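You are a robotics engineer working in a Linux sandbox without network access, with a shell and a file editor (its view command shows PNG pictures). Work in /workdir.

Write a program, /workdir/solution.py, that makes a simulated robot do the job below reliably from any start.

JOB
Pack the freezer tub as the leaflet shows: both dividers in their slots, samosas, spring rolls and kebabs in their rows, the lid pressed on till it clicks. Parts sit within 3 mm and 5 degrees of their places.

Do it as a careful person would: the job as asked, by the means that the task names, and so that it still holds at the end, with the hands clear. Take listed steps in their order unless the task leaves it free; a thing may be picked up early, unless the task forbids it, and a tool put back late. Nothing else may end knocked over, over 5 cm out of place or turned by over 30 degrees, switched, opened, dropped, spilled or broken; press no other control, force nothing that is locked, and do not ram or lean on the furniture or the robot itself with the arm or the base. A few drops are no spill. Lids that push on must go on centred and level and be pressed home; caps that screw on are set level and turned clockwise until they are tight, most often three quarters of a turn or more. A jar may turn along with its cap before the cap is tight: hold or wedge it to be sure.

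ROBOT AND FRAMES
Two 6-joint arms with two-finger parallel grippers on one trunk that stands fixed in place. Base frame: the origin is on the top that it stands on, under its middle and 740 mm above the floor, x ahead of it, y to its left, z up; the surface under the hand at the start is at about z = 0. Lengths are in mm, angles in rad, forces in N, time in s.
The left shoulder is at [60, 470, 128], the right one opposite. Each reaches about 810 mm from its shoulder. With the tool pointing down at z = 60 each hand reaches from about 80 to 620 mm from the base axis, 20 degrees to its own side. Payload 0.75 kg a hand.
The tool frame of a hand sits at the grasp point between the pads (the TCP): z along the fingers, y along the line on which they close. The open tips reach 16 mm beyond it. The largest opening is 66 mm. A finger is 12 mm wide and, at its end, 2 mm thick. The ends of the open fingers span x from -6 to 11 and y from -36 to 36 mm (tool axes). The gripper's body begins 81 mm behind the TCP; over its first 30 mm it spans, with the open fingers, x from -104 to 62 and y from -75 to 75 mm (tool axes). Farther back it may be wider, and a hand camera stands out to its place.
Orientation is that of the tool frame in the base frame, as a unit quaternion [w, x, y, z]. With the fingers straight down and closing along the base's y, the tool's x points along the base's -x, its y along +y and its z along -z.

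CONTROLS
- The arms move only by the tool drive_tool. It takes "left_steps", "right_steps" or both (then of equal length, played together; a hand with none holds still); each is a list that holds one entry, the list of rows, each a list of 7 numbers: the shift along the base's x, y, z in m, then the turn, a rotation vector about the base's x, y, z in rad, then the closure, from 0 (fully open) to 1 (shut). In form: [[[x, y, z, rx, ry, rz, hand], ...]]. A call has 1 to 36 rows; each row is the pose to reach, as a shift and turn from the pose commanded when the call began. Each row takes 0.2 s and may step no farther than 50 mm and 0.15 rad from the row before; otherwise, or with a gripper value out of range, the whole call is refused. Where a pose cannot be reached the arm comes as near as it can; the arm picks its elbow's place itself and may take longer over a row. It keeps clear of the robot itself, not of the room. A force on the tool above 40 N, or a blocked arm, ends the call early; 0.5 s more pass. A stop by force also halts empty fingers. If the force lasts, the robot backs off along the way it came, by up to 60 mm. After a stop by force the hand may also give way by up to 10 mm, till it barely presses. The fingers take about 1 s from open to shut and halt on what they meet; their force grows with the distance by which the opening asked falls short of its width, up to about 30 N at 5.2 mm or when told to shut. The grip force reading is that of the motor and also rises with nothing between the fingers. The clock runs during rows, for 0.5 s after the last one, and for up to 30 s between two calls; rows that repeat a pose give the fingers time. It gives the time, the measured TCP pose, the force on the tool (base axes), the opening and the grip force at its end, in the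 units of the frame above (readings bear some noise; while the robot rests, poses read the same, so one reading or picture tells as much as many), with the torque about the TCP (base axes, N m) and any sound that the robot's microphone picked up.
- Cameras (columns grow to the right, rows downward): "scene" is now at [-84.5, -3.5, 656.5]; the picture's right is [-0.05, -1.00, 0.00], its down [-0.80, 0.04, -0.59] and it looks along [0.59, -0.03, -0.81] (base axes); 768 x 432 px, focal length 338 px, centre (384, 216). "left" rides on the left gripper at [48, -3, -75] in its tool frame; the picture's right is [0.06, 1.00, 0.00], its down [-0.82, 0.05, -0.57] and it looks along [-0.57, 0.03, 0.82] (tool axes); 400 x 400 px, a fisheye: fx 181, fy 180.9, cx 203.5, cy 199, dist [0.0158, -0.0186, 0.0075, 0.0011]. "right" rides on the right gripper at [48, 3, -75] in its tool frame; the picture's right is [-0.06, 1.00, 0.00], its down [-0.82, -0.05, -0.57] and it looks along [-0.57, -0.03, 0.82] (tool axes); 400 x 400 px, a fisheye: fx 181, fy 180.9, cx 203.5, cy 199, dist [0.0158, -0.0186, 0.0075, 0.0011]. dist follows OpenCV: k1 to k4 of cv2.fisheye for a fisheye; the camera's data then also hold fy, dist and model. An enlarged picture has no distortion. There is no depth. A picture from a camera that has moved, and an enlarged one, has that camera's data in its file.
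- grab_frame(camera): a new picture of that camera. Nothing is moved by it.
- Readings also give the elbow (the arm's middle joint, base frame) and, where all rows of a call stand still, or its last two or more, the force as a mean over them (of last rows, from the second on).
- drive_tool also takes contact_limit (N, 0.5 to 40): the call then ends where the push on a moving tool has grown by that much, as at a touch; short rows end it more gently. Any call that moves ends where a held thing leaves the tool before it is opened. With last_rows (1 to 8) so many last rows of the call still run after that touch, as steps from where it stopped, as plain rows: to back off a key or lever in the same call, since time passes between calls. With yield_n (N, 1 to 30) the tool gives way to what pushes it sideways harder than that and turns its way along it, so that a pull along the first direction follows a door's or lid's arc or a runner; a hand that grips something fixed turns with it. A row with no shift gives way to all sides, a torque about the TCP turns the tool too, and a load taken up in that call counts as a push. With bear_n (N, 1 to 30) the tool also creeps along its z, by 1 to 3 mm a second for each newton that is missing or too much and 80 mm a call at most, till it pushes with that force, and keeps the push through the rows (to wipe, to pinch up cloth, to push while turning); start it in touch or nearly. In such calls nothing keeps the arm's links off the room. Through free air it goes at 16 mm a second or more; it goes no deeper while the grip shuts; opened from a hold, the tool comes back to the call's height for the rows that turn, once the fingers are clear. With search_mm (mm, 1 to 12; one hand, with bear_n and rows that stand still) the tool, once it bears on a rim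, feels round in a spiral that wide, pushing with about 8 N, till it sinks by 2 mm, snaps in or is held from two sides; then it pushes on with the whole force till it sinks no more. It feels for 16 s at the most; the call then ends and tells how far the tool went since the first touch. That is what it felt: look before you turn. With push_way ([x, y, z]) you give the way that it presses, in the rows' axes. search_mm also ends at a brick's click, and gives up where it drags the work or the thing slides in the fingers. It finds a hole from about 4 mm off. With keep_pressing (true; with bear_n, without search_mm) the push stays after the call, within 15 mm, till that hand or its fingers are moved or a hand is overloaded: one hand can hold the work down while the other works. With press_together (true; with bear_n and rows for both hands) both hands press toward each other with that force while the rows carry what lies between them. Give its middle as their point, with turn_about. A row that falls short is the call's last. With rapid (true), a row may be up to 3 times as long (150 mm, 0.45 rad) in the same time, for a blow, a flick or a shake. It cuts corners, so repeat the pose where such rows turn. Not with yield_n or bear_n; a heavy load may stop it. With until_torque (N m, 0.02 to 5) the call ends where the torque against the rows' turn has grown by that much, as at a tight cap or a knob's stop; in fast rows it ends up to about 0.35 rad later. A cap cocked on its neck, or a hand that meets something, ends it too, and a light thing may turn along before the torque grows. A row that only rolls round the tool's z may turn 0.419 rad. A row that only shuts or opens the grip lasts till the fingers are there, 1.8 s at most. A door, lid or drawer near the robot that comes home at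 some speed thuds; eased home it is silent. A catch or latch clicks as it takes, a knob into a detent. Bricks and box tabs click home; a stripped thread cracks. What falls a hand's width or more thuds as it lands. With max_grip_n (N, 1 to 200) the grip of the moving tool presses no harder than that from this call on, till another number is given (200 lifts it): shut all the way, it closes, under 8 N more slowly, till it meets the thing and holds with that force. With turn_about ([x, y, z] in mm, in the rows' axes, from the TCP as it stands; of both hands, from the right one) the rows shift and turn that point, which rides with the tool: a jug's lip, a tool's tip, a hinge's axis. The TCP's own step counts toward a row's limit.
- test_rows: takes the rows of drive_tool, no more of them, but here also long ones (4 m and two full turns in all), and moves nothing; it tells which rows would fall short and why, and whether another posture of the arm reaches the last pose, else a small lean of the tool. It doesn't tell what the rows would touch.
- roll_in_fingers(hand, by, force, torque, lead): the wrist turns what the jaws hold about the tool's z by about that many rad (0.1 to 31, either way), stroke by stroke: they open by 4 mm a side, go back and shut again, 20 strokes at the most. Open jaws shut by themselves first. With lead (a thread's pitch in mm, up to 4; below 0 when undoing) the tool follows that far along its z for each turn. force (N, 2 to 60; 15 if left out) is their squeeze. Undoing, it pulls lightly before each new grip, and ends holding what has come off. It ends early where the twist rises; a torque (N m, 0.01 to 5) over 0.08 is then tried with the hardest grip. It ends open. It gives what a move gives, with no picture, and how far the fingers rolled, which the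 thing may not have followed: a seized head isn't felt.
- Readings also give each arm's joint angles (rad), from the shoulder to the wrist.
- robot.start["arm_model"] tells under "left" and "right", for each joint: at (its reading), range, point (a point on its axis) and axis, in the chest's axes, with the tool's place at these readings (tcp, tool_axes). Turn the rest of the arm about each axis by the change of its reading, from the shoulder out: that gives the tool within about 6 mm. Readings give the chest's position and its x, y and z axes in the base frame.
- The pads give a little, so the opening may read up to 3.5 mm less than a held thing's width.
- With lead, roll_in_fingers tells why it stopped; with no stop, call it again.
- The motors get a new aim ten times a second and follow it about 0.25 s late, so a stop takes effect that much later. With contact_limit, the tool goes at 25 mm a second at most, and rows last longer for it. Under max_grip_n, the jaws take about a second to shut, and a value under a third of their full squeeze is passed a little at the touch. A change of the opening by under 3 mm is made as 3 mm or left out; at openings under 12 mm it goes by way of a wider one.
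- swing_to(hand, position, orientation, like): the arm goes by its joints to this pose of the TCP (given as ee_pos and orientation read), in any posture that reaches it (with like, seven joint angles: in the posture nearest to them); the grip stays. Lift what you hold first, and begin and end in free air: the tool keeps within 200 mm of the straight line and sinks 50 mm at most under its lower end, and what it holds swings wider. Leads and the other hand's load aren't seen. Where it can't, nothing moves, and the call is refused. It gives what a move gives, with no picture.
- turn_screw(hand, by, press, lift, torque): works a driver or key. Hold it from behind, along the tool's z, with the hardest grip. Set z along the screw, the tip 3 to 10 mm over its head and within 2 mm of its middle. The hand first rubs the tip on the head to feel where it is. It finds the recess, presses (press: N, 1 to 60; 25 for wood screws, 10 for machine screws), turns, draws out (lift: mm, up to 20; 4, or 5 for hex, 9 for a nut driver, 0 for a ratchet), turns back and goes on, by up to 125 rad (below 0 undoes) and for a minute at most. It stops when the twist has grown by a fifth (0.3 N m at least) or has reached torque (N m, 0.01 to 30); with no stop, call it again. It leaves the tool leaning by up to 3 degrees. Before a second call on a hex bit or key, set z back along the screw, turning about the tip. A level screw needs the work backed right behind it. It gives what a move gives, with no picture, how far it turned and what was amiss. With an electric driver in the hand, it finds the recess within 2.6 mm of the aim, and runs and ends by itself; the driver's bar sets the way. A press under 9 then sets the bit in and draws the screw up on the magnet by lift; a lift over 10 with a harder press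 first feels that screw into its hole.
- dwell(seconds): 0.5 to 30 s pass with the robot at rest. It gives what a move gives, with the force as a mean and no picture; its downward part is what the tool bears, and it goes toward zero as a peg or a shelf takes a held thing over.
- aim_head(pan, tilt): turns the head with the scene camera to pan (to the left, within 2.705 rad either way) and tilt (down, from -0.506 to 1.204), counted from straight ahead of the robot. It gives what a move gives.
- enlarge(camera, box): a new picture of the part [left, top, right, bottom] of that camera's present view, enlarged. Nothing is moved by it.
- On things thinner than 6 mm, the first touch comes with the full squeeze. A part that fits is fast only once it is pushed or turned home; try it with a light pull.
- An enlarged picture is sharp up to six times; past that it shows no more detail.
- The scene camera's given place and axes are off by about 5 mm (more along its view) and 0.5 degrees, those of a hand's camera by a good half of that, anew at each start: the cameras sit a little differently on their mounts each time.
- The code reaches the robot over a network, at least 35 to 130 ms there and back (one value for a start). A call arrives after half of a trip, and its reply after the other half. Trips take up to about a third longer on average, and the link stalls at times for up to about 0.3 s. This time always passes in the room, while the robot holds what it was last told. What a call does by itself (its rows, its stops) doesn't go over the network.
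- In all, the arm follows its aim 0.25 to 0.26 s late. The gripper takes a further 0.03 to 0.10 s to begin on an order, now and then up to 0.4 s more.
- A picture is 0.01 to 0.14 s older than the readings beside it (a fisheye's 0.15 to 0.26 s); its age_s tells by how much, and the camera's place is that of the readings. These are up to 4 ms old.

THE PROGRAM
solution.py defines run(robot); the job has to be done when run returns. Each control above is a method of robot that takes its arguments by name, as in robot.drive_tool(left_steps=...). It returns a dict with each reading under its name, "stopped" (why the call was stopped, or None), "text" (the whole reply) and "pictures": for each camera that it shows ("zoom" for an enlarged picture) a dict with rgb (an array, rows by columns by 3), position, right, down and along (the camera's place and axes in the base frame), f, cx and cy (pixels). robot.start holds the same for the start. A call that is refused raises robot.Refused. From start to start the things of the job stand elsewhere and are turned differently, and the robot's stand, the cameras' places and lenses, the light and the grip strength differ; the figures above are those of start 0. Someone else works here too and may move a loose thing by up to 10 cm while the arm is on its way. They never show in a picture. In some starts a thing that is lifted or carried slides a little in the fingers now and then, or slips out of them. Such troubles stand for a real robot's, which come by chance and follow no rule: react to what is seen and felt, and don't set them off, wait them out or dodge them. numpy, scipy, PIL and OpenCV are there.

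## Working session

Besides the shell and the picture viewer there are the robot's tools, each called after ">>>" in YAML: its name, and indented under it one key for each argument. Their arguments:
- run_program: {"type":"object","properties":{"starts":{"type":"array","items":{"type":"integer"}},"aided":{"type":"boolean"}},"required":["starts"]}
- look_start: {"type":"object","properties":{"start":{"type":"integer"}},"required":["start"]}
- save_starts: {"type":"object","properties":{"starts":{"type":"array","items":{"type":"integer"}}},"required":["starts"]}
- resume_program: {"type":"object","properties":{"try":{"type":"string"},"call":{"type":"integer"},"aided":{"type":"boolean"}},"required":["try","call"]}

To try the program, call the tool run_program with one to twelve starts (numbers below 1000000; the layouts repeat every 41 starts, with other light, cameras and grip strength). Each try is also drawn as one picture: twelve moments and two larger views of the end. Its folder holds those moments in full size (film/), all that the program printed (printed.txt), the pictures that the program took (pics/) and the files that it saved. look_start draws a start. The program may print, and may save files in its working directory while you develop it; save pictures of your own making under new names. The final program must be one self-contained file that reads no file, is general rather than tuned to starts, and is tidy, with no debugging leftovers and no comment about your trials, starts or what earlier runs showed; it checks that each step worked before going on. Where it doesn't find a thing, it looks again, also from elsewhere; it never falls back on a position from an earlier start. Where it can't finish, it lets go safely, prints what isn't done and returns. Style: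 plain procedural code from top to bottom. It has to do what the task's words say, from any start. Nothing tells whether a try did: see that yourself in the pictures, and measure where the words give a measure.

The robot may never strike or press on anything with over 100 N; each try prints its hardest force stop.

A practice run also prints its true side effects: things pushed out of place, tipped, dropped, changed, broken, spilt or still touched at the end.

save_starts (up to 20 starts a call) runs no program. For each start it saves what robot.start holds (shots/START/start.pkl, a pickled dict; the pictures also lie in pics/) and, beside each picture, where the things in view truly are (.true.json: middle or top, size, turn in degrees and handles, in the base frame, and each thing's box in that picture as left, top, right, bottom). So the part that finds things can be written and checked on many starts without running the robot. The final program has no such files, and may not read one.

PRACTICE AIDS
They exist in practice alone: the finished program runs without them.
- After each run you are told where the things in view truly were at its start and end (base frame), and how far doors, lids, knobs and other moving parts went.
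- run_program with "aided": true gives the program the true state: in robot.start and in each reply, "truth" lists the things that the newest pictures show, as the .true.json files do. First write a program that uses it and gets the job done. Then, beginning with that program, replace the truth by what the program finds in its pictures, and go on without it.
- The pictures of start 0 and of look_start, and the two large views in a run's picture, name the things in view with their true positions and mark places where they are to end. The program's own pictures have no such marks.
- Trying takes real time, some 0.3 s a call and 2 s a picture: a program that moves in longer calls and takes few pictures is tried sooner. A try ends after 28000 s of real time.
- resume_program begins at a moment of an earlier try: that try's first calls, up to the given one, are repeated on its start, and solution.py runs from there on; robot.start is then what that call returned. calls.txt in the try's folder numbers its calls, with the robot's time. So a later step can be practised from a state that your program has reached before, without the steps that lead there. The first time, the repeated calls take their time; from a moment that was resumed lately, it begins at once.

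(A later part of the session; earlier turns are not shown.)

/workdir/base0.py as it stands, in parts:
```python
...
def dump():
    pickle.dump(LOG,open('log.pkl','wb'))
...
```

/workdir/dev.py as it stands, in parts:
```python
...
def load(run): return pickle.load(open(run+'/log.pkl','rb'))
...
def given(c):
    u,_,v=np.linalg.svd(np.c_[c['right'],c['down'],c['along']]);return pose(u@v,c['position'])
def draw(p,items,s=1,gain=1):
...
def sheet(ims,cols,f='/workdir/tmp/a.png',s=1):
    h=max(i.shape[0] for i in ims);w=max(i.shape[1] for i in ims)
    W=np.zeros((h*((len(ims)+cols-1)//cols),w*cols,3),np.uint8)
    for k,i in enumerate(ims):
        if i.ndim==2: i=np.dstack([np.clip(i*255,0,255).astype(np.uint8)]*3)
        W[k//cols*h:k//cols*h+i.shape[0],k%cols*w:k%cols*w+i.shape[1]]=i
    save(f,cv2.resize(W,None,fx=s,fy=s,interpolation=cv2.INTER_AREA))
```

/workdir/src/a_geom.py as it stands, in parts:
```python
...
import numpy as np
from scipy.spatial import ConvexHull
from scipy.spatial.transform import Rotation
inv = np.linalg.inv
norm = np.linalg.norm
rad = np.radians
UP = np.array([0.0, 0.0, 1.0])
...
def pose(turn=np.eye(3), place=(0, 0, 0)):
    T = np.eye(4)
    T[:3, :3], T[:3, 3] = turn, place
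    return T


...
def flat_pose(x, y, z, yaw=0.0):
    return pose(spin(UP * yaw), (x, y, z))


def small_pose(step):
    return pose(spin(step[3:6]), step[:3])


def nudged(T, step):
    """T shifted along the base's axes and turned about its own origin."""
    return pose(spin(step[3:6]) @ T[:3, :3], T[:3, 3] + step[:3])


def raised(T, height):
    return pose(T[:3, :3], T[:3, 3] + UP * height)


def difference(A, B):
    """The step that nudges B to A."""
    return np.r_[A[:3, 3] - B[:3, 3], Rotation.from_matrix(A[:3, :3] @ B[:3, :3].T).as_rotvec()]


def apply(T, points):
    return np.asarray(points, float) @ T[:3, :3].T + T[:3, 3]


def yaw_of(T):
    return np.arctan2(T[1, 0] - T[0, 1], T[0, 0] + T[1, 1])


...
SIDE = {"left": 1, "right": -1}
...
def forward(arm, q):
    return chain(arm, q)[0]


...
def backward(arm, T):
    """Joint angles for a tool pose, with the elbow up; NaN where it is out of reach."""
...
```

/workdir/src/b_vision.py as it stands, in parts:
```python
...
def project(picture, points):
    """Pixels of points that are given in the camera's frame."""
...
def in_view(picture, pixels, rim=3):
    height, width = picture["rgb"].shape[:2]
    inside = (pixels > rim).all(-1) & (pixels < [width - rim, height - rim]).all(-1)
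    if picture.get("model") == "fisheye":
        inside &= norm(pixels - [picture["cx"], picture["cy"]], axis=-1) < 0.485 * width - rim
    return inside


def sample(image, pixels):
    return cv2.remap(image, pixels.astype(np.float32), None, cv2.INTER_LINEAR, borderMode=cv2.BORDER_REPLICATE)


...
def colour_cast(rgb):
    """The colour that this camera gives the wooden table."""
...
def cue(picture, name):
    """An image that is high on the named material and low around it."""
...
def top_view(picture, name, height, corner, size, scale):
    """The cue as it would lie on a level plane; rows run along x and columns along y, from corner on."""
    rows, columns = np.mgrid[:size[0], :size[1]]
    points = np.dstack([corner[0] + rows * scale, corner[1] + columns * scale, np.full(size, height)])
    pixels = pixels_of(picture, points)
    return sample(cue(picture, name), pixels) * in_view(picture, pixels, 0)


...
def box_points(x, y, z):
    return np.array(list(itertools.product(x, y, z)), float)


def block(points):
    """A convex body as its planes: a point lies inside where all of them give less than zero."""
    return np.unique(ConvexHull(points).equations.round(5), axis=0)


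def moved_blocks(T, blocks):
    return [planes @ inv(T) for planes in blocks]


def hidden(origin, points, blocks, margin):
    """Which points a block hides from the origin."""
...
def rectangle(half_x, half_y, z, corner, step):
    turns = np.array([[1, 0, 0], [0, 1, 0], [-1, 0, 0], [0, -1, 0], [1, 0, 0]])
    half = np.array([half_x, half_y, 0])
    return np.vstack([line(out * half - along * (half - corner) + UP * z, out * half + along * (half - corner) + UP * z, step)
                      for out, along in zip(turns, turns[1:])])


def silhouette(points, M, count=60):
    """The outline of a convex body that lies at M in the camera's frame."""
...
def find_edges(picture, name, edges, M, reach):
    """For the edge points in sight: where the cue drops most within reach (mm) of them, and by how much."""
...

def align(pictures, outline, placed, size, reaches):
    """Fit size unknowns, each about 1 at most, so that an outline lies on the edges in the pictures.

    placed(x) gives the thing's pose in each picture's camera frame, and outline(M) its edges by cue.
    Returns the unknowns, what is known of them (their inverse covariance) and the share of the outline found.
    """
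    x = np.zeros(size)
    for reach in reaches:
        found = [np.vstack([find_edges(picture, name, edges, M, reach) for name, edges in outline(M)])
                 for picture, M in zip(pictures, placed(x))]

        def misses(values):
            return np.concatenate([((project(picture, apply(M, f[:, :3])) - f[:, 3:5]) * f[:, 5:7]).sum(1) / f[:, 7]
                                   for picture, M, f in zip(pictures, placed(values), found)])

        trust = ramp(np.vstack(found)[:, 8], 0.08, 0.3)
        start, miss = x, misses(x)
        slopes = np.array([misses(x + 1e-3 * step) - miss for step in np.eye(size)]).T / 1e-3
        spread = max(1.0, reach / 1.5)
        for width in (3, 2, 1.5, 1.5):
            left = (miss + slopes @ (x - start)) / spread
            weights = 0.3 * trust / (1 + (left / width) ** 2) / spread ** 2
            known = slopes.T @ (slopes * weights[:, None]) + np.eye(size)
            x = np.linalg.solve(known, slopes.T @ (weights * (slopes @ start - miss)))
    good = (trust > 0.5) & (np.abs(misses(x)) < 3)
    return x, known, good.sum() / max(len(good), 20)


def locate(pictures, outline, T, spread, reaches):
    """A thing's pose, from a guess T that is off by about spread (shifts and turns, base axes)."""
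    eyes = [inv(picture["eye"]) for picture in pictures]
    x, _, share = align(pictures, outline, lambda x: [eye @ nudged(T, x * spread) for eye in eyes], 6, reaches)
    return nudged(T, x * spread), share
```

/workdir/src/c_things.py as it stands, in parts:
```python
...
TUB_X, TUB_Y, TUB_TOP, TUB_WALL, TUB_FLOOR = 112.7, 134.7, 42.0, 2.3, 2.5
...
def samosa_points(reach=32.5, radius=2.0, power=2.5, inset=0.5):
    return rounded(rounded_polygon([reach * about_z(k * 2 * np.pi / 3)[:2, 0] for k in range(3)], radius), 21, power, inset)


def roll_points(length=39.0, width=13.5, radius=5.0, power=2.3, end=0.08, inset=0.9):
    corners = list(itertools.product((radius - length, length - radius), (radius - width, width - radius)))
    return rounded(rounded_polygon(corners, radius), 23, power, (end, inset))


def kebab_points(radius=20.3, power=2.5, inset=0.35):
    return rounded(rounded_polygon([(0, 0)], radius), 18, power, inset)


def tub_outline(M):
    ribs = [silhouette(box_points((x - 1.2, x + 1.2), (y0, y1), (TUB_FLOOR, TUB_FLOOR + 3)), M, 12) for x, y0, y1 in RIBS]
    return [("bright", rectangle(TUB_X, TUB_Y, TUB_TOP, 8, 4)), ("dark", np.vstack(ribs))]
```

View /workdir/tmp/a.png

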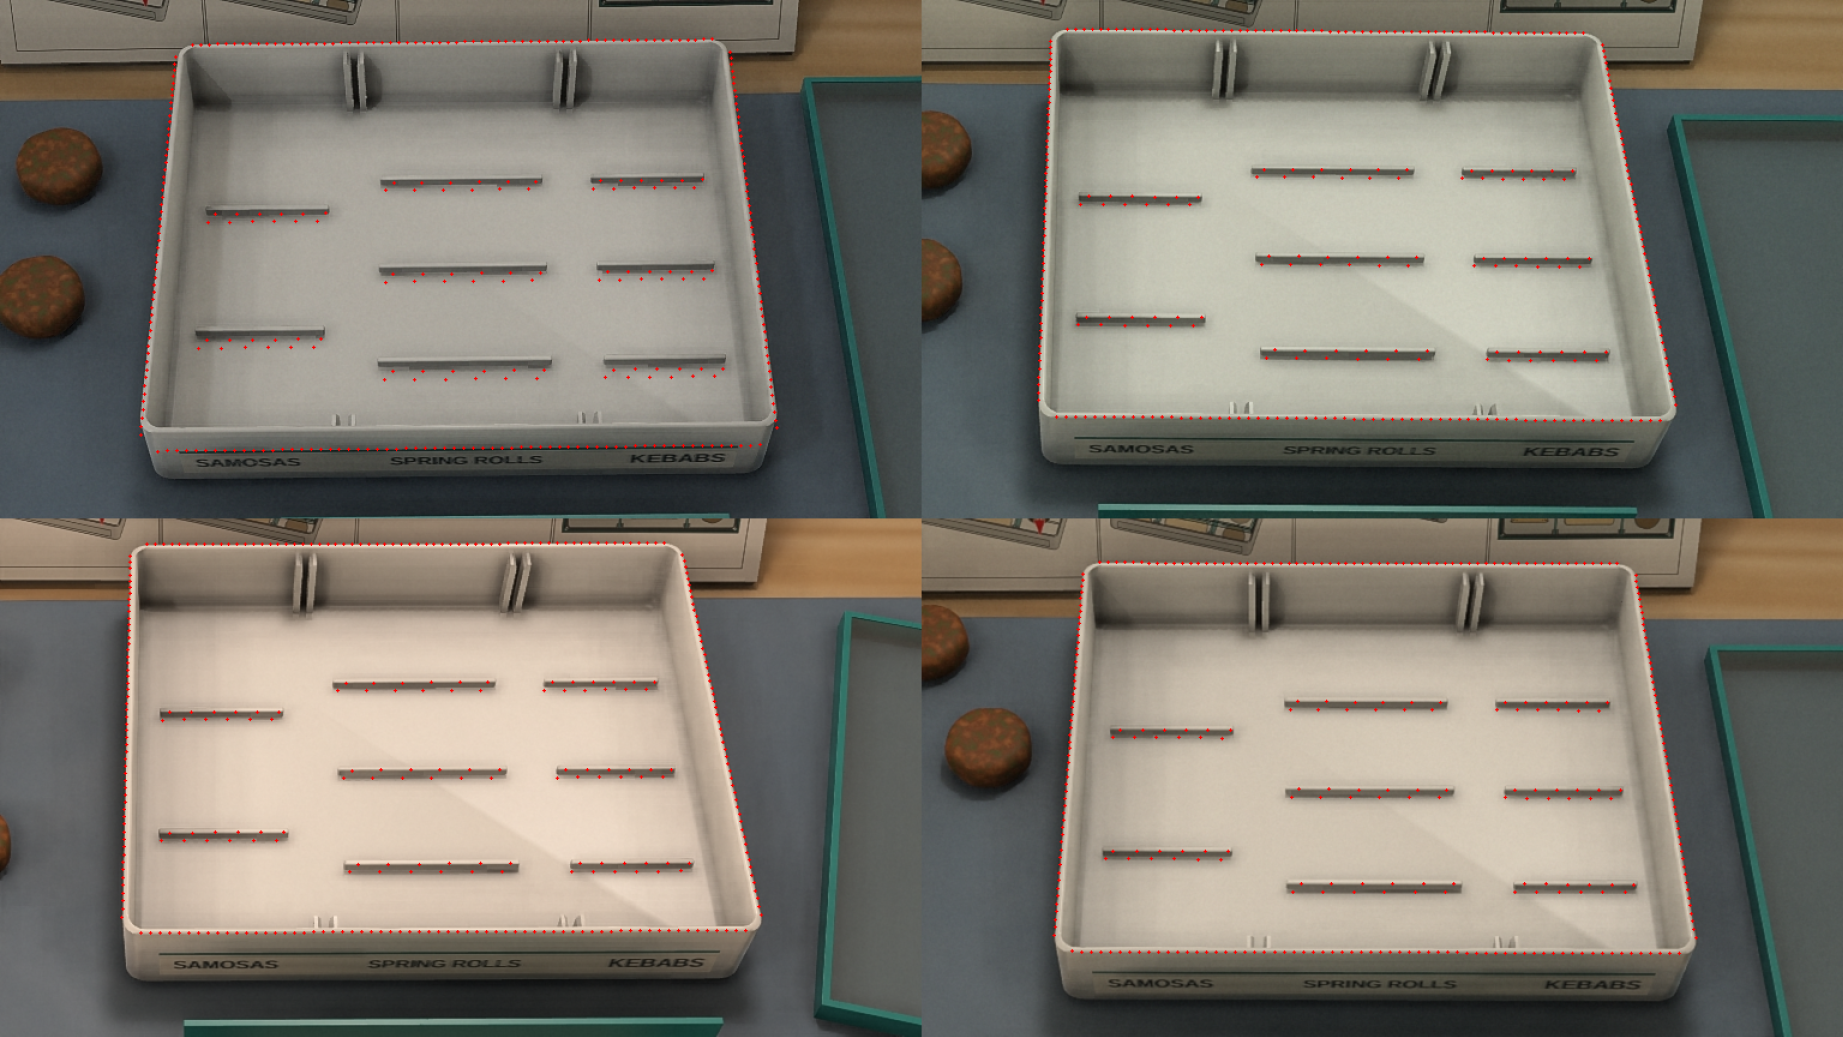

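```bash
cd /workdir && cat >> src/b_vision.py <<'E'


def find_rectangle(picture, name, half, height, middle, yaws, inside, outside):
    """Search for a level rectangle along whose sides the cue is higher just inside than just outside."""
    scale, cells = 2.0, 300
    half = np.round(np.array(half) / scale).astype(int)
    best, found = -1, None
    for yaw in yaws:
        frame = flat_pose(*middle[:2], 0, yaw)
        cue(picture, name)
        view = top_view(dict(picture, eye=inv(frame) @ picture["eye"]), name, height, (-cells, -cells), (cells, cells), scale)
        score = np.zeros_like(view)
        for axis, sign in itertools.product((0, 1), (1, -1)):
            drop = np.roll(view, sign * round(inside / scale), axis) - np.roll(view, -sign * round(outside / scale), axis)
            length = 2 * half[1 - axis] - 7
            drop = cv2.blur(np.nan_to_num(drop).clip(0, 0.6), (1, length) if axis else (length, 1))
            score += np.roll(drop, -sign * half[axis], axis)
        score = score[half[0]:-half[0], half[1]:-half[1]]
        if score.max() > best:
            spot = (np.unravel_index(score.argmax(), score.shape) + half) * scale - cells
            best, found = score.max(), frame @ flat_pose(*spot, 0)
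    return found
E
python - <<'E'
import re
s=open('/workdir/src/b_vision.py').read()
s=s.replace("return sample(cue(picture, name), pixels) * in_view(picture, pixels, 0)","return np.where(in_view(picture, pixels, 0), sample(cue(picture, name), pixels), np.float32(np.nan))")
open('/workdir/src/b_vision.py','w').write(s)
E
cat > t11.py <<'E'
from dev import *
import dev
D={}
for s in (0,8,10,13,15,19):
    L=load('runs/007_start%d'%s)
    cast=colour_cast(L[0][1]['pictures']['scene']['rgb'])
    mk=lambda r:(lambda c:dict(c,cast=cast,range=750,blocks=[],eye=given(c)))(list(r['pictures'].values())[0])
    r=[x for x in L if x[0]=='tub'][0][1]
    p=mk(r);w=mk([x for x in L if x[0]=='scene'][0][1])
    o=[o for o in r['truth'] if o['name']=='freezer tub'][0]
    T0=flat_pose(o['centre'][0],o['centre'][1],12,rad(o['yaw']+90))
    t0=time.time()
    Tw=raised(find_rectangle(w,'bright',(TUB_X,TUB_Y),54,(380,-80),rad(np.arange(-20,21,2)),2,2),12)
    Tz=raised(find_rectangle(p,'bright',(TUB_X,TUB_Y),54,Tw[:3,3],yaw_of(Tw)+rad(np.arange(-2,3,1)),2,2),12)
    T,sh=locate([p],lambda M:tub_outline(M)[:1],Tz,np.array([8,8,8,.01,.01,.015]),(5,3,2,1,1))
    d=difference(T,T0);print(s,difference(Tw,T0)[[0,1,5]],difference(Tz,T0)[[0,1,5]],d[:3],np.degrees(d[3:]),sh,time.time()-t0)
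    D[s]=(p,T,T0,[mk(r) for t,r in L if t=='tile'])
# fit tub dims + ribs
def shaped(x):
    def outline(M):
        ribs=[silhouette(box_points((a-x[2],a+x[2]),(y0,y1),(x[3],x[4])),M,12) for a,y0,y1 in RIBS]
        return [("bright",rectangle(x[0],x[1],TUB_TOP,8,4)),("dark",np.vstack(ribs))]
    return outline
for s,(p,T,T0,tiles) in D.items():
    out=[]
    # signed residual (mm) per rim side and rib
    M=inv(p['eye'])@T
    e=rectangle(TUB_X,TUB_Y,TUB_TOP,8,4);f=find_edges(p,'bright',e,M,1.5)
    r=-((project(p,apply(M,f[:,:3]))-f[:,3:5])*f[:,5:7]).sum(1)*norm(apply(M,f[:,:3]),axis=1)/p['f']
    print(s,[round(float(np.median(r[m])),2) for m in(f[:,0]>112,f[:,0]<-112,f[:,1]>134,f[:,1]<-134)],[round(float(np.median(f[m,8])),2) for m in(f[:,0]>112,f[:,0]<-112,f[:,1]>134,f[:,1]<-134)])
pickle.dump(D,open('tmp/D.pkl','wb'))
E
python t11.py; ls runs/005_start0 runs/005_start0/pics | head -30; python - <<'E'
import pickle,collections
L=pickle.load(open('/workdir/runs/005_start0/log.pkl','rb'));print(collections.Counter(t for t,r in L))
E
```

```text
0 [-2.  4.  0.] [-3.96  1.97  0.02] [-1.77  2.31 -1.8 ] [-0.22  0.03  0.42] 1.0 0.271759033203125
8 [7.   9.   0.02] [5.   7.   0.02] [ 6.76  7.48 -1.92] [ 0.31 -0.22  0.72] 1.0 0.26598048210144043
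10 [10.  8.  0.] [6. 6. 0.] [ 7.84  6.03 -1.5 ] [-0.01 -0.25  0.32] 1.0 0.2631697654724121
13 [-2.  4.  0.] [-4.  4.  0.] [-2.31  3.33 -2.66] [-0.07  0.18 -0.3 ] 1.0 0.2615647315979004
15 [ 0. -8.  0.] [ -2. -10.   0.] [ 0.86 -9.25 -4.26] [-0.09  0.35 -0.37] 1.0 0.26363658905029297
19 [12.  2.  0.] [22.  2.  0.] [27.36  0.88 -7.8 ] [ 0.44 -0.61 -0.1 ] 0.6025641025641025 0.27339649200439453
0 [0.0, 0.0, 0.0, 0.0] [1.2, 0.65, 2.13, 2.07]
8 [0.0, 0.0, 0.0, 0.0] [1.32, 0.96, 2.64, 1.9]
10 [0.0, 0.0, 0.0, 0.0] [1.52, 0.88, 2.57, 1.78]
13 [0.0, 0.0, 0.0, 0.0] [1.3, 0.92, 2.26, 1.74]
15 [0.0, 0.0, 0.0, 0.0] [1.3, 0.86, 2.23, 1.95]
19 [0.0, -0.11, 0.0, 0.0] [1.4, 0.05, 0.18, 1.87]
runs/005_start0:
calls.txt
film
film.png
log.pkl
pics
printed.txt
solution.py

runs/005_start0/pics:
000_left.json
000_left.png
000_right.json
000_right.png
000_scene.json
000_scene.png
001_zoom.json
001_zoom.png
002_zoom.json
002_zoom.png
003_zoom.json
003_zoom.png
004_zoom.json
004_zoom.png
005_zoom.json
005_zoom.png
006_zoom.json
006_zoom.png
007_zoom.json
007_zoom.png
Counter({'calmove': 60, 'cal': 60, '': 7, 'tub': 7, 'finger': 6, 'fingerh': 2, 'tuball': 1, 'rack': 1, 'knob': 1, 'lidcorner': 1})
```

```bash
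cd /workdir && cat > t12.py <<'E'
from dev import *
D=pickle.load(open('tmp/D.pkl','rb'))
p,T,T0,_=D[19]
L=load('runs/005_start0')
sheet([draw(p,[(tub_outline,T)])]+[list(r['pictures'].values())[0]['rgb'] for t,r in L if t in('tub','rack','knob','lidcorner')][:9],3,s=0.85)
E
python t12.py
```

```text
(no output)
```

View /workdir/tmp/a.png

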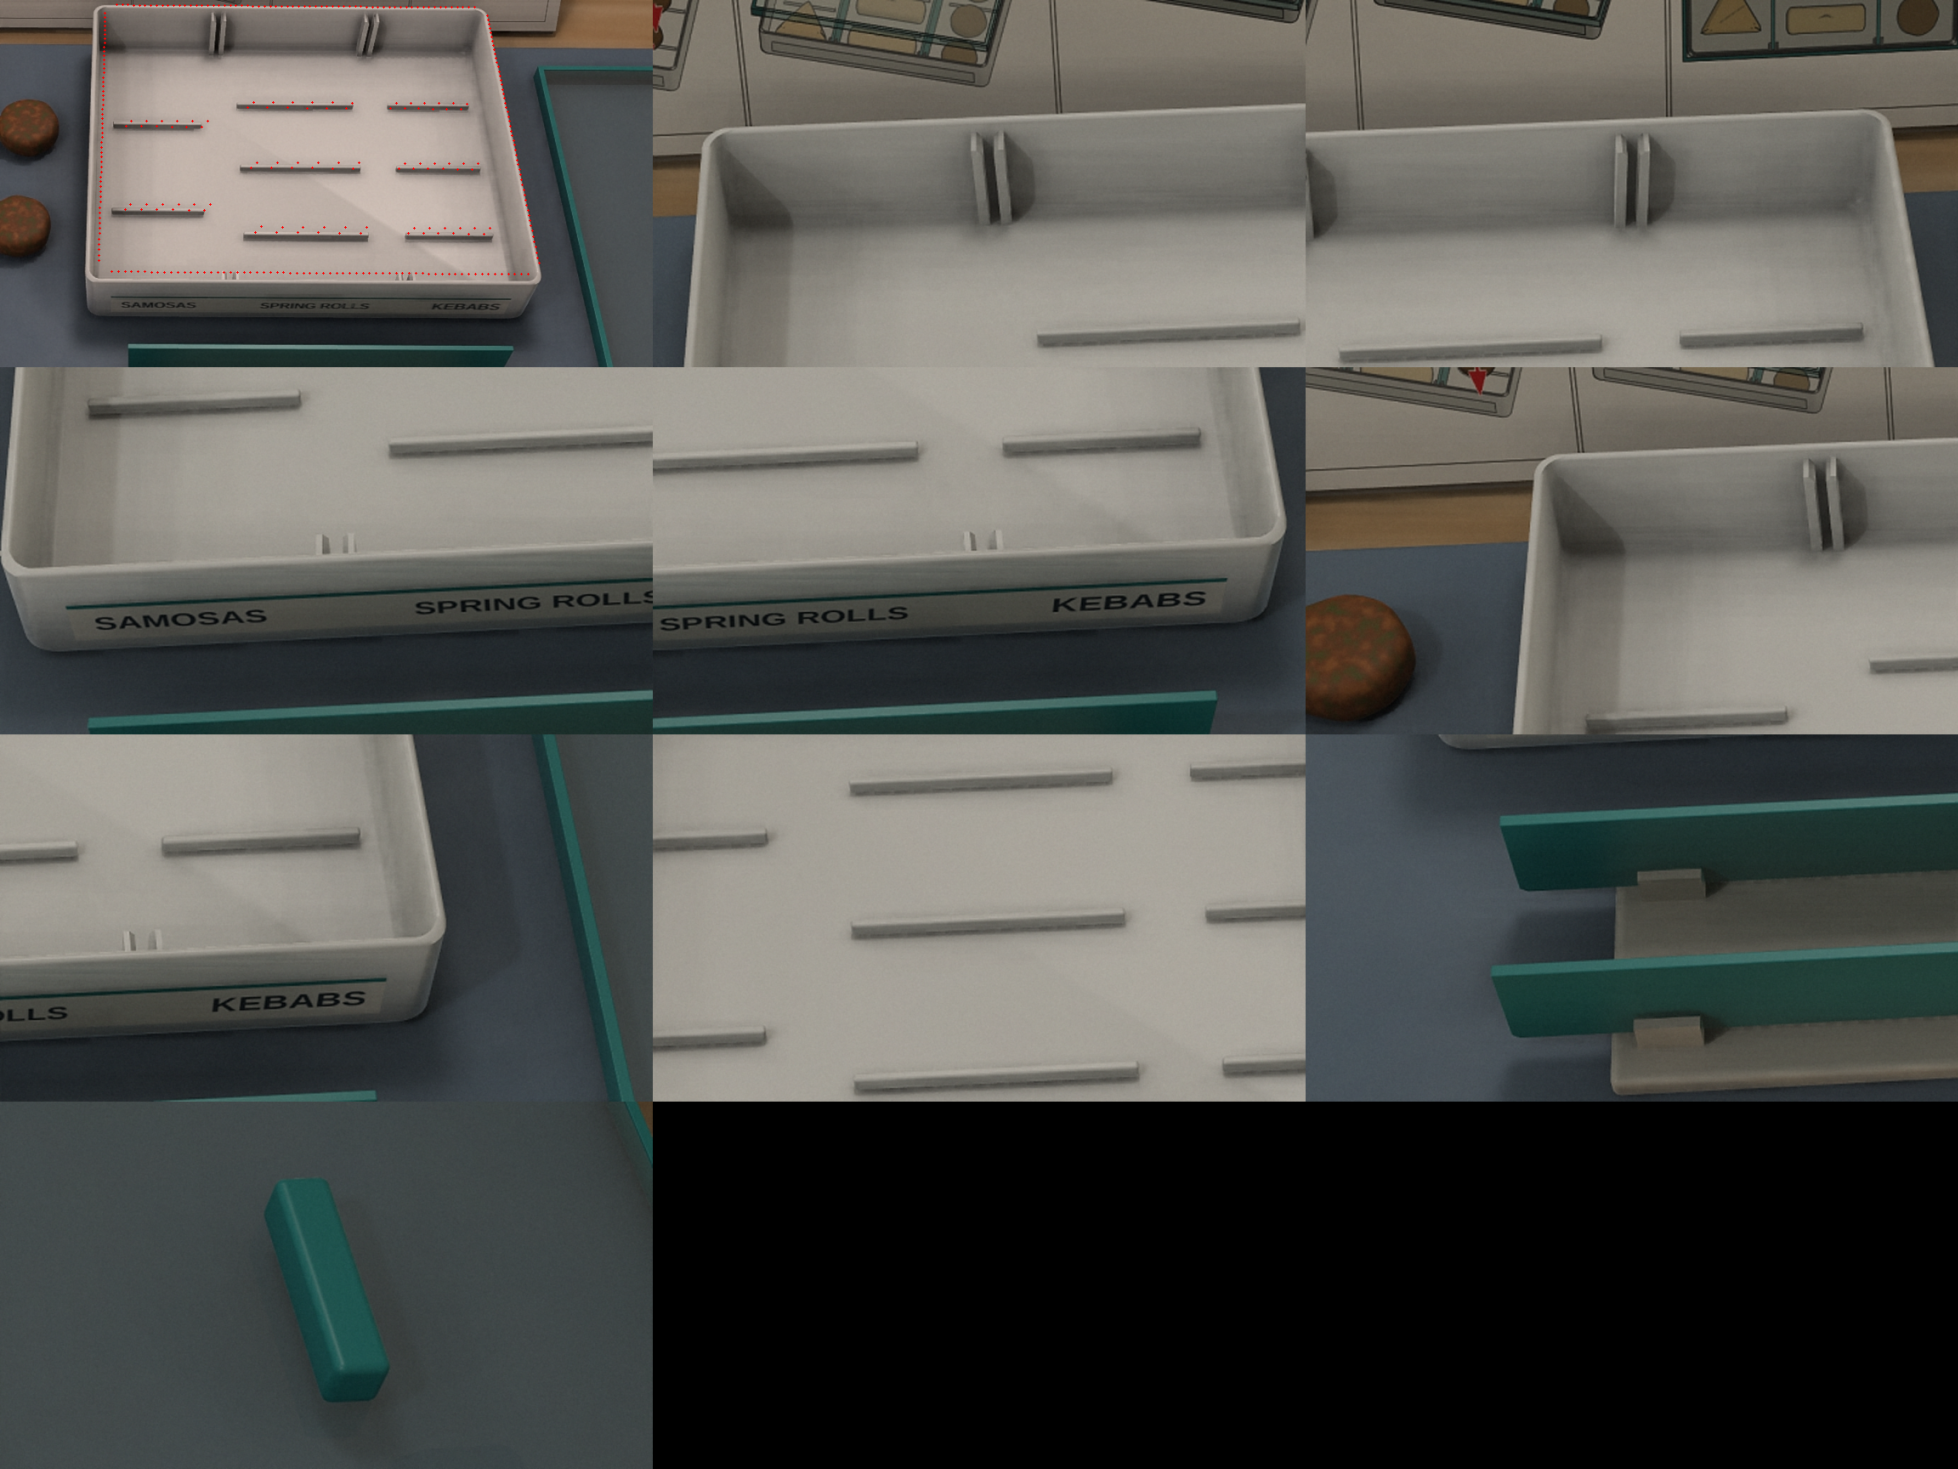

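```bash
cd /workdir && python - <<'E'
s=open('/workdir/src/c_things.py').read()
a=s.index('def tub_outline')
s=s[:a]+'''TUB_RIM = rectangle(TUB_X, TUB_Y, TUB_TOP, 8, 4)


def tub_outline(M):
    return [("bright", TUB_RIM)]


# ---------------------------------------------------------------- the hand, in its tool frame

TIP, TIP_MIDDLE = 15.8, 3.5
MOUNT = {name: pose(Rotation.from_matrix([[0.0585 * side, -0.8162, -0.5748], [0.9983, 0.0483 * side, 0.033 * side],
                                          [0.0009 * side, -0.5757, 0.8177]]).as_matrix(), (47.7, -2.3 * side, -75.6))
         for name, side in SIDE.items()}
BEHIND_FINGERS = block(box_points((-300, 12), (-200, 200), (-300, TIP - 38)))


def finger_points(opening, side, length=45.0):
    """One finger: a wedge that widens from its tip upward."""
    return np.vstack([box_points((-1.4 - 0.362 * h, 8.5 + 0.2 * h),
                                 side * (opening / 2 + np.array([0.1 * h, 1.6 + 0.44 * h])), (TIP - h,)) for h in (0, length)])


def hand_blocks(opening):
    return [BEHIND_FINGERS] + [block(finger_points(opening, side)) for side in (1, -1)]
'''
open('/workdir/src/c_things.py','w').write(s)
E
cat > src/d_arm.py <<'E'


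# ---------------------------------------------------------------- what an arm's readings mean
# An arm is a dict. Its "errors" are the offsets of its joints, of the hand on the wrist and of its base.

ERROR_SPREAD = np.array([0.025] * 6 + [4, 4, 4, 0.02, 0.02, 0.02] + [6, 6, 2])


def true_pose(arm, q, errors=None):
    errors = arm["errors"] if errors is None else errors
    return pose(place=errors[12:]) @ forward(arm["name"], q + errors[:6]) @ small_pose(errors[6:12])


def joints_for(arm, T):
    errors = arm["errors"]
    return backward(arm["name"], pose(place=-errors[12:]) @ T @ inv(small_pose(errors[6:12]))) - errors[:6]


def fit_mount(arm, pictures):
    """Where the hand's camera sits, from pictures of the fingers at different openings."""
    spread = np.array([3, 3, 3, 0.004, 0.004, 0.004])
    nominal = MOUNT[arm["name"]]
    pictures = [dict(picture, eye=nominal, blocks=[BEHIND_FINGERS]) for picture in pictures for side in (1, -1)]
    places = [pose(np.diag([1.0, side, 1.0]), (0, side * picture["opening"] / 2, 0))
              for picture, side in zip(pictures, itertools.cycle((1, -1)))]

    def outline(M):
        edges = silhouette(finger_points(0, 1), M)
        return [("dark", edges)]

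    x, _, share = align(pictures, outline, lambda x: [inv(nudged(nominal, x * spread)) @ T for T in places],
                        6, (8, 6, 4, 2, 1, 0.5))
    return nudged(nominal, x * spread), share


def aim_at_tub(picture, tub):
    """The camera's pose turned so that the tub's rim lies best on the picture's edges."""
    turns = Rotation.from_rotvec(rad(list(itertools.product(np.arange(-8, 8.1, 1), repeat=3)))).as_matrix()
    rim = TUB_RIM[::3]
    rim = rim[~hidden(picture["eye"][:3, 3], apply(tub, rim[:, :3]), picture["blocks"], 4)]
    out = np.cross(rim[:, 3:], UP)
    soft = cv2.GaussianBlur(cue(picture, "bright"), (0, 0), 1.2)
    inner, outer = (project(picture, apply(inv(picture["eye"]) @ tub, rim[:, :3] + shift * out) @ turns) for shift in (-3, 5))
    drop = (sample(soft, inner) - sample(soft, outer)).clip(0, 1.5) * in_view(picture, outer)
    return picture["eye"] @ pose(turns[drop.sum(1).argmax()])


def fit_errors(arm, sightings, tub, start, reaches):
    """The arm's errors, from pictures of the tub taken at known joint angles."""
    def placed(x):
        errors = start + x * ERROR_SPREAD
        return [inv(true_pose(arm, picture["q"], errors) @ arm["mount"]) @ tub for picture in sightings]
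    x, _, share = align(sightings, tub_outline, placed, len(start), reaches)
    return start + x * ERROR_SPREAD, share
E
cat > t13.py <<'E'
from dev import *
D=pickle.load(open('tmp/D.pkl','rb'))
def toolT(m,a):
    w,x,y,z=m[a+'_orientation'];return pose(Rotation.from_quat([x,y,z,w]).as_matrix(),m[a+'_ee_pos'])
ims=[];OUT={}
for s in (0,10,15,19,8,13):
    L=load('runs/007_start%d'%s)
    for a in SIDE:
        arm=dict(name=a,errors=np.zeros(15));P={'fing':[],'cal':[],'food':[]}
        cast=colour_cast([r for t,r in L if t=='food'][0]['pictures']['zoom']['rgb']) if a=='left' else WOOD
        for t,r in L:
            if a+'_ee_pos' in r: m=r
            if t in P and r['arm']==a:
                P[t].append(dict(list(r['pictures'].values())[0],cast=cast,range=140,opening=m[a+'_gripper_width'],q=backward(a,toolT(m,a)),truth=r['truth'],obj=r.get('obj')))
        arm['mount'],sh=fit_mount(arm,P['fing'])
        d=difference(arm['mount'],MOUNT[a]);print(s,a,d[:3],np.degrees(d[3:]),round(sh,2))
        p=dict(P['fing'][1],eye=arm['mount'],blocks=[BEHIND_FINGERS])
        ims.append(draw(p,[(lambda M,sd=sd:[('d',silhouette(finger_points(p['opening'],sd),M))],np.eye(4)) for sd in(1,-1)],gain=1.8))
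        OUT[s,a]=(arm,P)
sheet(ims,4)
pickle.dump(OUT,open('tmp/O.pkl','wb'))
E
python t13.py
```

```text
0 left [-2.3  -1.7   1.69] [ 0.14 -0.   -0.21] 0.98
0 right [-5.83  3.23  2.52] [-0.05 -0.02  0.03] 0.99
10 left [-5.    2.55  7.34] [ 0.02 -0.02 -0.15] 1.0
10 right [-0.05 -1.88  2.74] [ 0.11  0.06 -0.12] 0.99
15 left [ 1.52  1.95 -2.95] [-0.11  0.    0.05] 0.98
15 right [0.51 2.23 1.08] [ 0.02  0.15 -0.06] 0.99
19 left [ 4.25  0.27 -1.43] [ 0.08  0.02 -0.1 ] 0.99
19 right [ 2.54 -0.47 -5.82] [-0.01  0.02  0.  ] 0.99
8 left [ 0.49 -0.91 -0.61] [ 0.02  0.07 -0.07] 0.95
8 right [ 4.2   2.31 -2.87] [-0.19 -0.    0.2 ] 1.0
13 left [-3.42 -2.98  1.47] [ 0.06 -0.01 -0.05] 0.98
13 right [-2.82 -0.23  2.19] [ 0.02  0.05 -0.05] 0.99
```

View /workdir/tmp/a.png

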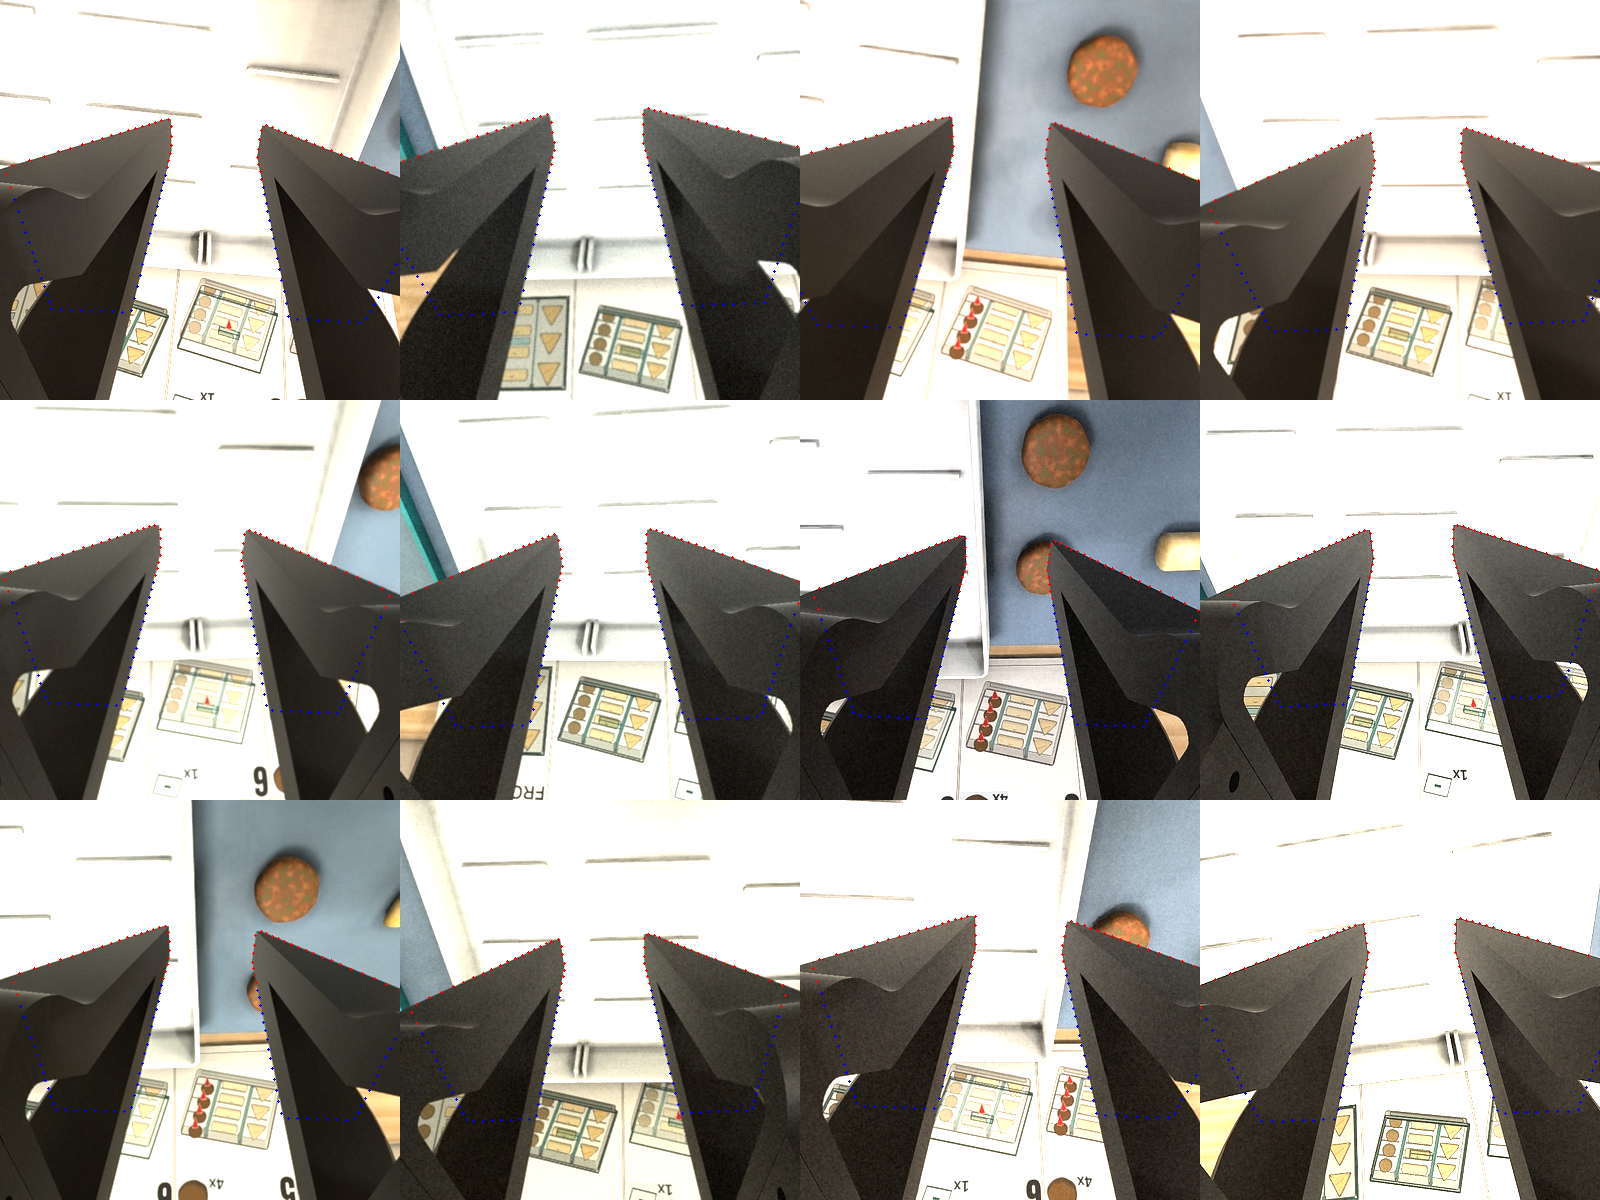

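```bash
cd /workdir && python - <<'E'
s=open('/workdir/src/c_things.py').read()
s=s.replace("BEHIND_FINGERS = block(box_points((-300, 12), (-200, 200), (-300, TIP - 38)))","PALM = block(box_points((-104, 20), (-75, 75), (-200, -66)))")
s=s.replace("def finger_points(opening, side, length=45.0):","def finger_points(opening, side, length=75.0):")
s=s.replace("[BEHIND_FINGERS] + [block","[PALM] + [block")
open('/workdir/src/c_things.py','w').write(s)
s=open('/workdir/src/b_vision.py').read()
s=s.replace("def align(pictures, outline, placed, size, reaches):","def align(pictures, outline, placed, x, reaches):").replace("    x = np.zeros(size)\n","    size = len(x)\n").replace("Fit size unknowns, each about 1 at most, so","Refine the unknowns x, each about 1 at most, so").replace("for eye in eyes], 6, reaches)","for eye in eyes], np.zeros(6), reaches)")
s=s.replace("    Returns the unknowns, what is known of them (their inverse covariance) and the share of the outline found.","    Returns the unknowns and the share of the outline that was found.").replace("return x, known, good","return x, good").replace("x, _, share = align","x, share = align")
open('/workdir/src/b_vision.py','w').write(s)
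s=open('/workdir/src/d_arm.py').read()
s=s.replace("blocks=[BEHIND_FINGERS]","blocks=[]").replace("""        edges = silhouette(finger_points(0, 1), M)
        return [("dark", edges)]""","""        edges = silhouette(finger_points(0, 1, 45), M)
        return [("dark", edges[edges[:, 2] > TIP - 38])]""").replace("x, _, share","x, share").replace("6, (8, 6, 4, 2, 1, 0.5))","np.zeros(6), (8, 6, 4, 2, 1, 0.5))")
a=s.index('def fit_errors')
s=s[:a]+'''def fit_errors(arm, pictures, tub):
    """The arm's errors, from pictures of the tub taken at known joint angles, and the share of its rim found."""
    def eyes(x):
        return [true_pose(arm, picture["q"], x * ERROR_SPREAD) @ arm["mount"] for picture in pictures]

    sighted = []
    for picture in pictures:
        turned = dict(picture, eye=aim_at_tub(picture, tub))
        seen, share = locate([turned], tub_outline, tub, np.array([10, 10, 10, 0.05, 0.05, 0.03]), (8, 6, 4, 3, 2))
        sighted.append((inv(seen) @ turned["eye"], share ** 4))

    def misses(x):
        return np.concatenate([x] + [difference(inv(eye) @ tub, inv(seen)) * trust * [0.5, 0.5, 0.5, 100, 100, 100]
                                     for eye, (seen, trust) in zip(eyes(x), sighted)])

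    x = least_squares(misses, np.zeros(len(ERROR_SPREAD)), loss="soft_l1", max_nfev=30).x
    x, share = align(pictures, tub_outline, lambda x: [inv(eye) @ tub for eye in eyes(x)], x, (5, 3, 2, 1.5))
    return x * ERROR_SPREAD, share
'''
open('/workdir/src/d_arm.py','w').write(s)
E
sed -i 's/^from scipy.spatial import ConvexHull/from scipy.optimize import least_squares\nfrom scipy.spatial import ConvexHull/' src/a_geom.py
sed -i "s/blocks=\[BEHIND_FINGERS\]/blocks=[]/" t13.py; python t13.py | head -4
cat > t14.py <<'E'
from dev import *
OUT=pickle.load(open('tmp/O.pkl','rb'));ims=[]
SH={'samosa':(samosa_points(),'pastry'),'spring roll':(roll_points(),'pastry'),'kebab':(kebab_points(),'meat')}
for (s,a),(arm,P) in OUT.items():
    ps=P['cal'];tb=[[o for o in p['truth'] if o['name']=='freezer tub'][0] for p in ps]
    o=tb[-1];tub=flat_pose(*o['centre'][:2],12,rad(o['yaw']+90))
    ps=[p for p,t in zip(ps,tb) if t['centre']==o['centre']]
    for p in ps:
        T=true_pose(arm,p['q']);p['eye']=T@arm['mount'];p['blocks']=moved_blocks(T,hand_blocks(p['opening']))
    t0=time.time();arm['errors'],sh=fit_errors(arm,ps,tub);e=arm['errors']
    print(s,a,len(ps),round(sh,2),np.degrees(e[:6]),e[6:9],np.degrees(e[9:12]),e[12:],round(time.time()-t0,1))
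    for p in ps+P['food']:
        T=true_pose(arm,p['q']);p['eye']=T@arm['mount'];p['blocks']=moved_blocks(T,hand_blocks(p['opening']))
    print('   views',*[(lambda T,sh:'%s %.2f'%(np.round(difference(T,tub)[:3],1),sh))(*locate([p],tub_outline,tub,np.array([2,2,2,.004,.004,.01]),(3,2,1))) for p in ps])
    if s in(10,19): ims+=[draw(p,[(tub_outline,tub)]) for p in ps[:3]]
    for p in P['food']:
        o=p['obj']
        if o['tilt']>3 and o['tilt']<170: continue
        pts,c=SH[o['name']]
        T0=flat_pose(*o['centre'],rad(o['yaw']+(90 if o['name']=='samosa' else 0)))
        if o['name']=='samosa': T0=T0@flat_pose(-7.2,0,0)
        T,sh=locate([p],lambda M:[(c,silhouette(pts,M))],T0,np.array([8,8,8,.002,.002,.1]),(12,8,5,3,2,1))
        print('   ',o['name'],o['centre'],difference(T,T0)[:3],round(sh,2))
sheet(ims,4)
pickle.dump(OUT,open('tmp/O2.pkl','wb'))
E
python t14.py
```

```text
0 left [-2.26 -1.81  1.63] [ 0.1  -0.02 -0.22] 1.0
0 right [-5.86  3.3   2.53] [-0.02 -0.02  0.05] 1.0
10 left [-5.05  2.39  7.42] [-0.05 -0.01 -0.16] 1.0
10 right [ 0.01 -1.82  2.67] [ 0.13  0.04 -0.12] 1.0
0 left 6 0.97 [ 0.23  0.07 -0.37 -0.37 -1.26 -1.54] [-0.78  0.2   0.93] [-0.04  0.06 -0.98] [-6.59 -0.35  0.15] 0.5
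   views [-0.1 -0.1  0.2] 0.99 [ 0.1 -0.  -0.1] 0.95 [-0.1  0.  -0.2] 0.90 [-0.2 -0.1  0.1] 0.96 [ 0.3 -0.2  0.1] 0.99 [-0.2  0.1 -0.1] 1.00
    samosa [146.0, 318.0, 11.0] [-0.69 -0.29  0.98] 0.92
    spring roll [153.0, 148.0, 12.0] [ 0.59 -0.61  0.47] 0.98
    kebab [155.0, 63.0, 9.0] [-0.75 -0.53  4.55] 0.95
    samosa [397.0, 280.0, 23.0] [-0.81 -0.47  1.78] 0.92
    kebab [237.0, 274.0, 21.0] [-0.22 -0.22  2.12] 1.0
0 right 6 0.97 [-0.45 -0.03  0.16  1.45  1.01 -0.25] [-0.88  0.6  -1.38] [ 0.08  0.2  -0.16] [ 4.25 -0.96 -0.33] 0.5
   views [-0.2 -0.2 -0. ] 0.98 [0.  0.1 0.1] 0.94 [-0.   0.   0.3] 0.97 [-0.   0.5  0.3] 0.88 [ 0.6  0.5 -0.3] 1.00 [-0.  -0.1 -0.2] 1.00
10 left 6 0.86 [ 1.76 -0.03 -3.14 -2.43  3.74 -2.23] [ 0.34 -2.46 17.17] [-0.31 -0.6  -1.43] [-5.81 -4.23 -0.01] 0.5
   views [ 0.4 -0.  -0. ] 1.00 [0.3 0.8 0.5] 0.89 [-0.4 -1.3 -0.2] 0.99 [ 2.1 -2.3 -2.1] 1.00 [-2.4 -0.2 -1. ] 0.91 [0.4 0.3 0.3] 0.96
    kebab [136.0, -78.0, 9.0] [ -0.8  -11.14  -2.51] 0.96
    samosa [223.0, 153.0, 23.0] [  1.16 -12.05  -5.37] 0.97
    kebab [201.0, 49.0, 21.0] [ -0.03 -12.51  -2.45] 0.95
10 right 6 0.97 [ 0.25  0.33 -0.28 -1.59  2.04 -0.37] [-0.53  0.64 -1.05] [ 0.08  0.06 -0.23] [ 5.02  2.16 -0.81] 0.5
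   views [0.2 0.1 0.8] 1.00 [-0.1  0.2  0.2] 0.98 [-0.1  0.1  0.4] 0.97 [-0.2 -0.2 -0.3] 1.00 [ 0.2  0.2 -0.2] 0.97 [ 0.1 -0.1 -0.3] 0.96
15 left 6 0.99 [-1.09  0.1   0.07  4.74  0.33  0.54] [-1.16 -0.34  1.9 ] [-0.74 -0.02  0.35] [-1.7  -5.81  0.18] 0.5
   views [0.1 0.  0.7] 1.00 [ 0.  -0.1 -0. ] 0.96 [ 0.1 -0.1  0.3] 0.98 [-0.  -0.8  0. ] 0.98 [-0.3  0.2  0. ] 1.00 [-0.2 -0.  -0.3] 1.00
    spring roll [302.0, 470.0, 12.0] [-2.15 -0.33 -3.37] 1.0
    samosa [123.0, 46.0, 11.0] [ 1.71 -2.14 -1.59] 0.98
    kebab [281.0, 330.0, 21.0] [-1.61 -0.83 -0.69] 1.0
15 right 6 0.97 [ 1.15  0.08  0.43 -3.92  0.07  0.43] [ 0.26  0.57 -1.63] [0.18 0.08 0.28] [ 3.16  3.82 -1.17] 0.5
   views [0.1 0.1 1.1] 0.98 [0.1 0.2 0.1] 0.98 [-0.1 -0.   0.3] 0.97 [-0.2  0.6 -0.3] 0.99 [ 0.1  0.  -0.4] 1.00 [-0.1  0.  -0.2] 0.99
19 left 6 0.83 [-0.18  0.4  -4.19  0.41  2.94  1.28] [-3.05 -4.53 21.12] [-0.69 -0.05  0.82] [-6.61  6.74 -2.03] 0.5
   views [ 1.1 -0.5 -0.3] 0.99 [0.9 1.1 0.8] 0.91 [-1.1 -2.3  0.6] 0.99 [ 1.6 -0.7 -2.1] 1.00 [-0.8  0.7  0.6] 0.82 [-0.7  0.3  0.3] 0.94
    spring roll [118.0, 137.0, 12.0] [-5.56 -3.88 -6.59] 0.57
    kebab [128.0, -19.0, 9.0] [ -6.5  -13.43  -1.33] 0.95
    kebab [131.0, 278.0, 9.0] [ -0.42 -17.51  -0.58] 0.95
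    kebab [352.0, 72.0, 21.0] [ 1.38 -9.08 -3.92] 0.95
19 right 6 0.99 [ 0.99  1.25 -2.07 -1.78 -0.64 -0.74] [-1.1   0.96  0.41] [-0.22  0.1  -0.48] [-7.53 -4.54 -0.18] 0.5
   views [ 0.1  0.3 -0. ] 0.98 [-0.2  0.1 -0. ] 0.99 [ 0.2 -0.   0.2] 1.00 [ 0.  -0.  -0.4] 0.99 [0.1 0.1 0.2] 1.00 [ 0.1 -0.1 -0.3] 1.00
8 left 5 0.72 [ 0.52  1.24 -1.88  1.95  0.73  3.09] [-3.25 -0.12 -6.11] [-1.53  1.31  1.98] [ -7.72 -11.28   0.81] 0.4
   views [-0.3  3.8  0. ] 0.63 [2.3 0.8 3.3] 0.82 [-0.2  0.2  1. ] 1.00 [1.9 0.3 2.5] 1.00 [-0.6  0.4 -1.8] 0.81
    samosa [565.0, 222.0, 10.0] [ 0.97 -3.01  3.97] 0.08
    spring roll [113.0, 57.0, 12.0] [  4.2  -11.23   8.04] 1.0
    kebab [155.0, 208.0, 9.0] [  1.4  -11.48  14.38] 0.98
    samosa [233.0, 200.0, 23.0] [ 1.78 -8.97 10.61] 0.87
    kebab [195.0, 92.0, 21.0] [ 3.07 -9.98 10.05] 0.97
8 right 6 0.95 [-1.05  0.21 -0.6  -1.05  0.41 -1.62] [-1.66 -0.59  0.78] [ 0.    0.34 -1.04] [-9.61  9.9  -0.41] 0.5
   views [ 0.  -0.4  0.7] 0.99 [-2.3  0.6  0.8] 0.96 [ 0.3  0.4 -0.3] 1.00 [-0.2 -0.   0.1] 1.00 [ 0.   0.2 -0.2] 1.00 [-0.  -0.5 -0.2] 0.94
13 left 5 0.57 [-0.49  3.51 -5.9   0.75  1.62  0.03] [-2.57  4.56 -4.61] [-1.87 -2.29  0.02] [ 2.77  6.3  -1.39] 0.4
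   views [-0.9  1.4  0.6] 0.10 [ 0.4 -1.3 -4. ] 0.65 [-0.  -0.3  0.4] 1.00 [-1.3 -0.1 -1. ] 0.53 [-0.6 -0.3  0.3] 0.94
    samosa [131.0, 80.0, 11.0] [ 5.74 -2.23  2.79] 0.25
    kebab [116.0, 286.0, 9.0] [ 1.54 -6.41 -8.34] 0.08
    samosa [353.0, 223.0, 23.0] [11.69  0.25  6.47] 0.25
    kebab [425.0, 120.0, 21.0] [15.53 -5.35  4.83] 0.98
13 right 6 0.98 [-1.5   0.14 -0.19  2.49 -0.94  2.45] [-0.59  0.2   1.21] [-0.05  0.25  1.57] [-8.39  1.2   1.75] 0.5
   views [-0.1  0.1  0.4] 0.98 [0.  0.7 0.1] 0.99 [ 0.2  0.  -0.1] 0.99 [-0.1 -0.  -0.1] 0.98 [ 0.4 -0.1  0.2] 0.98 [ 0.  -0.1 -0.3] 1.00
```

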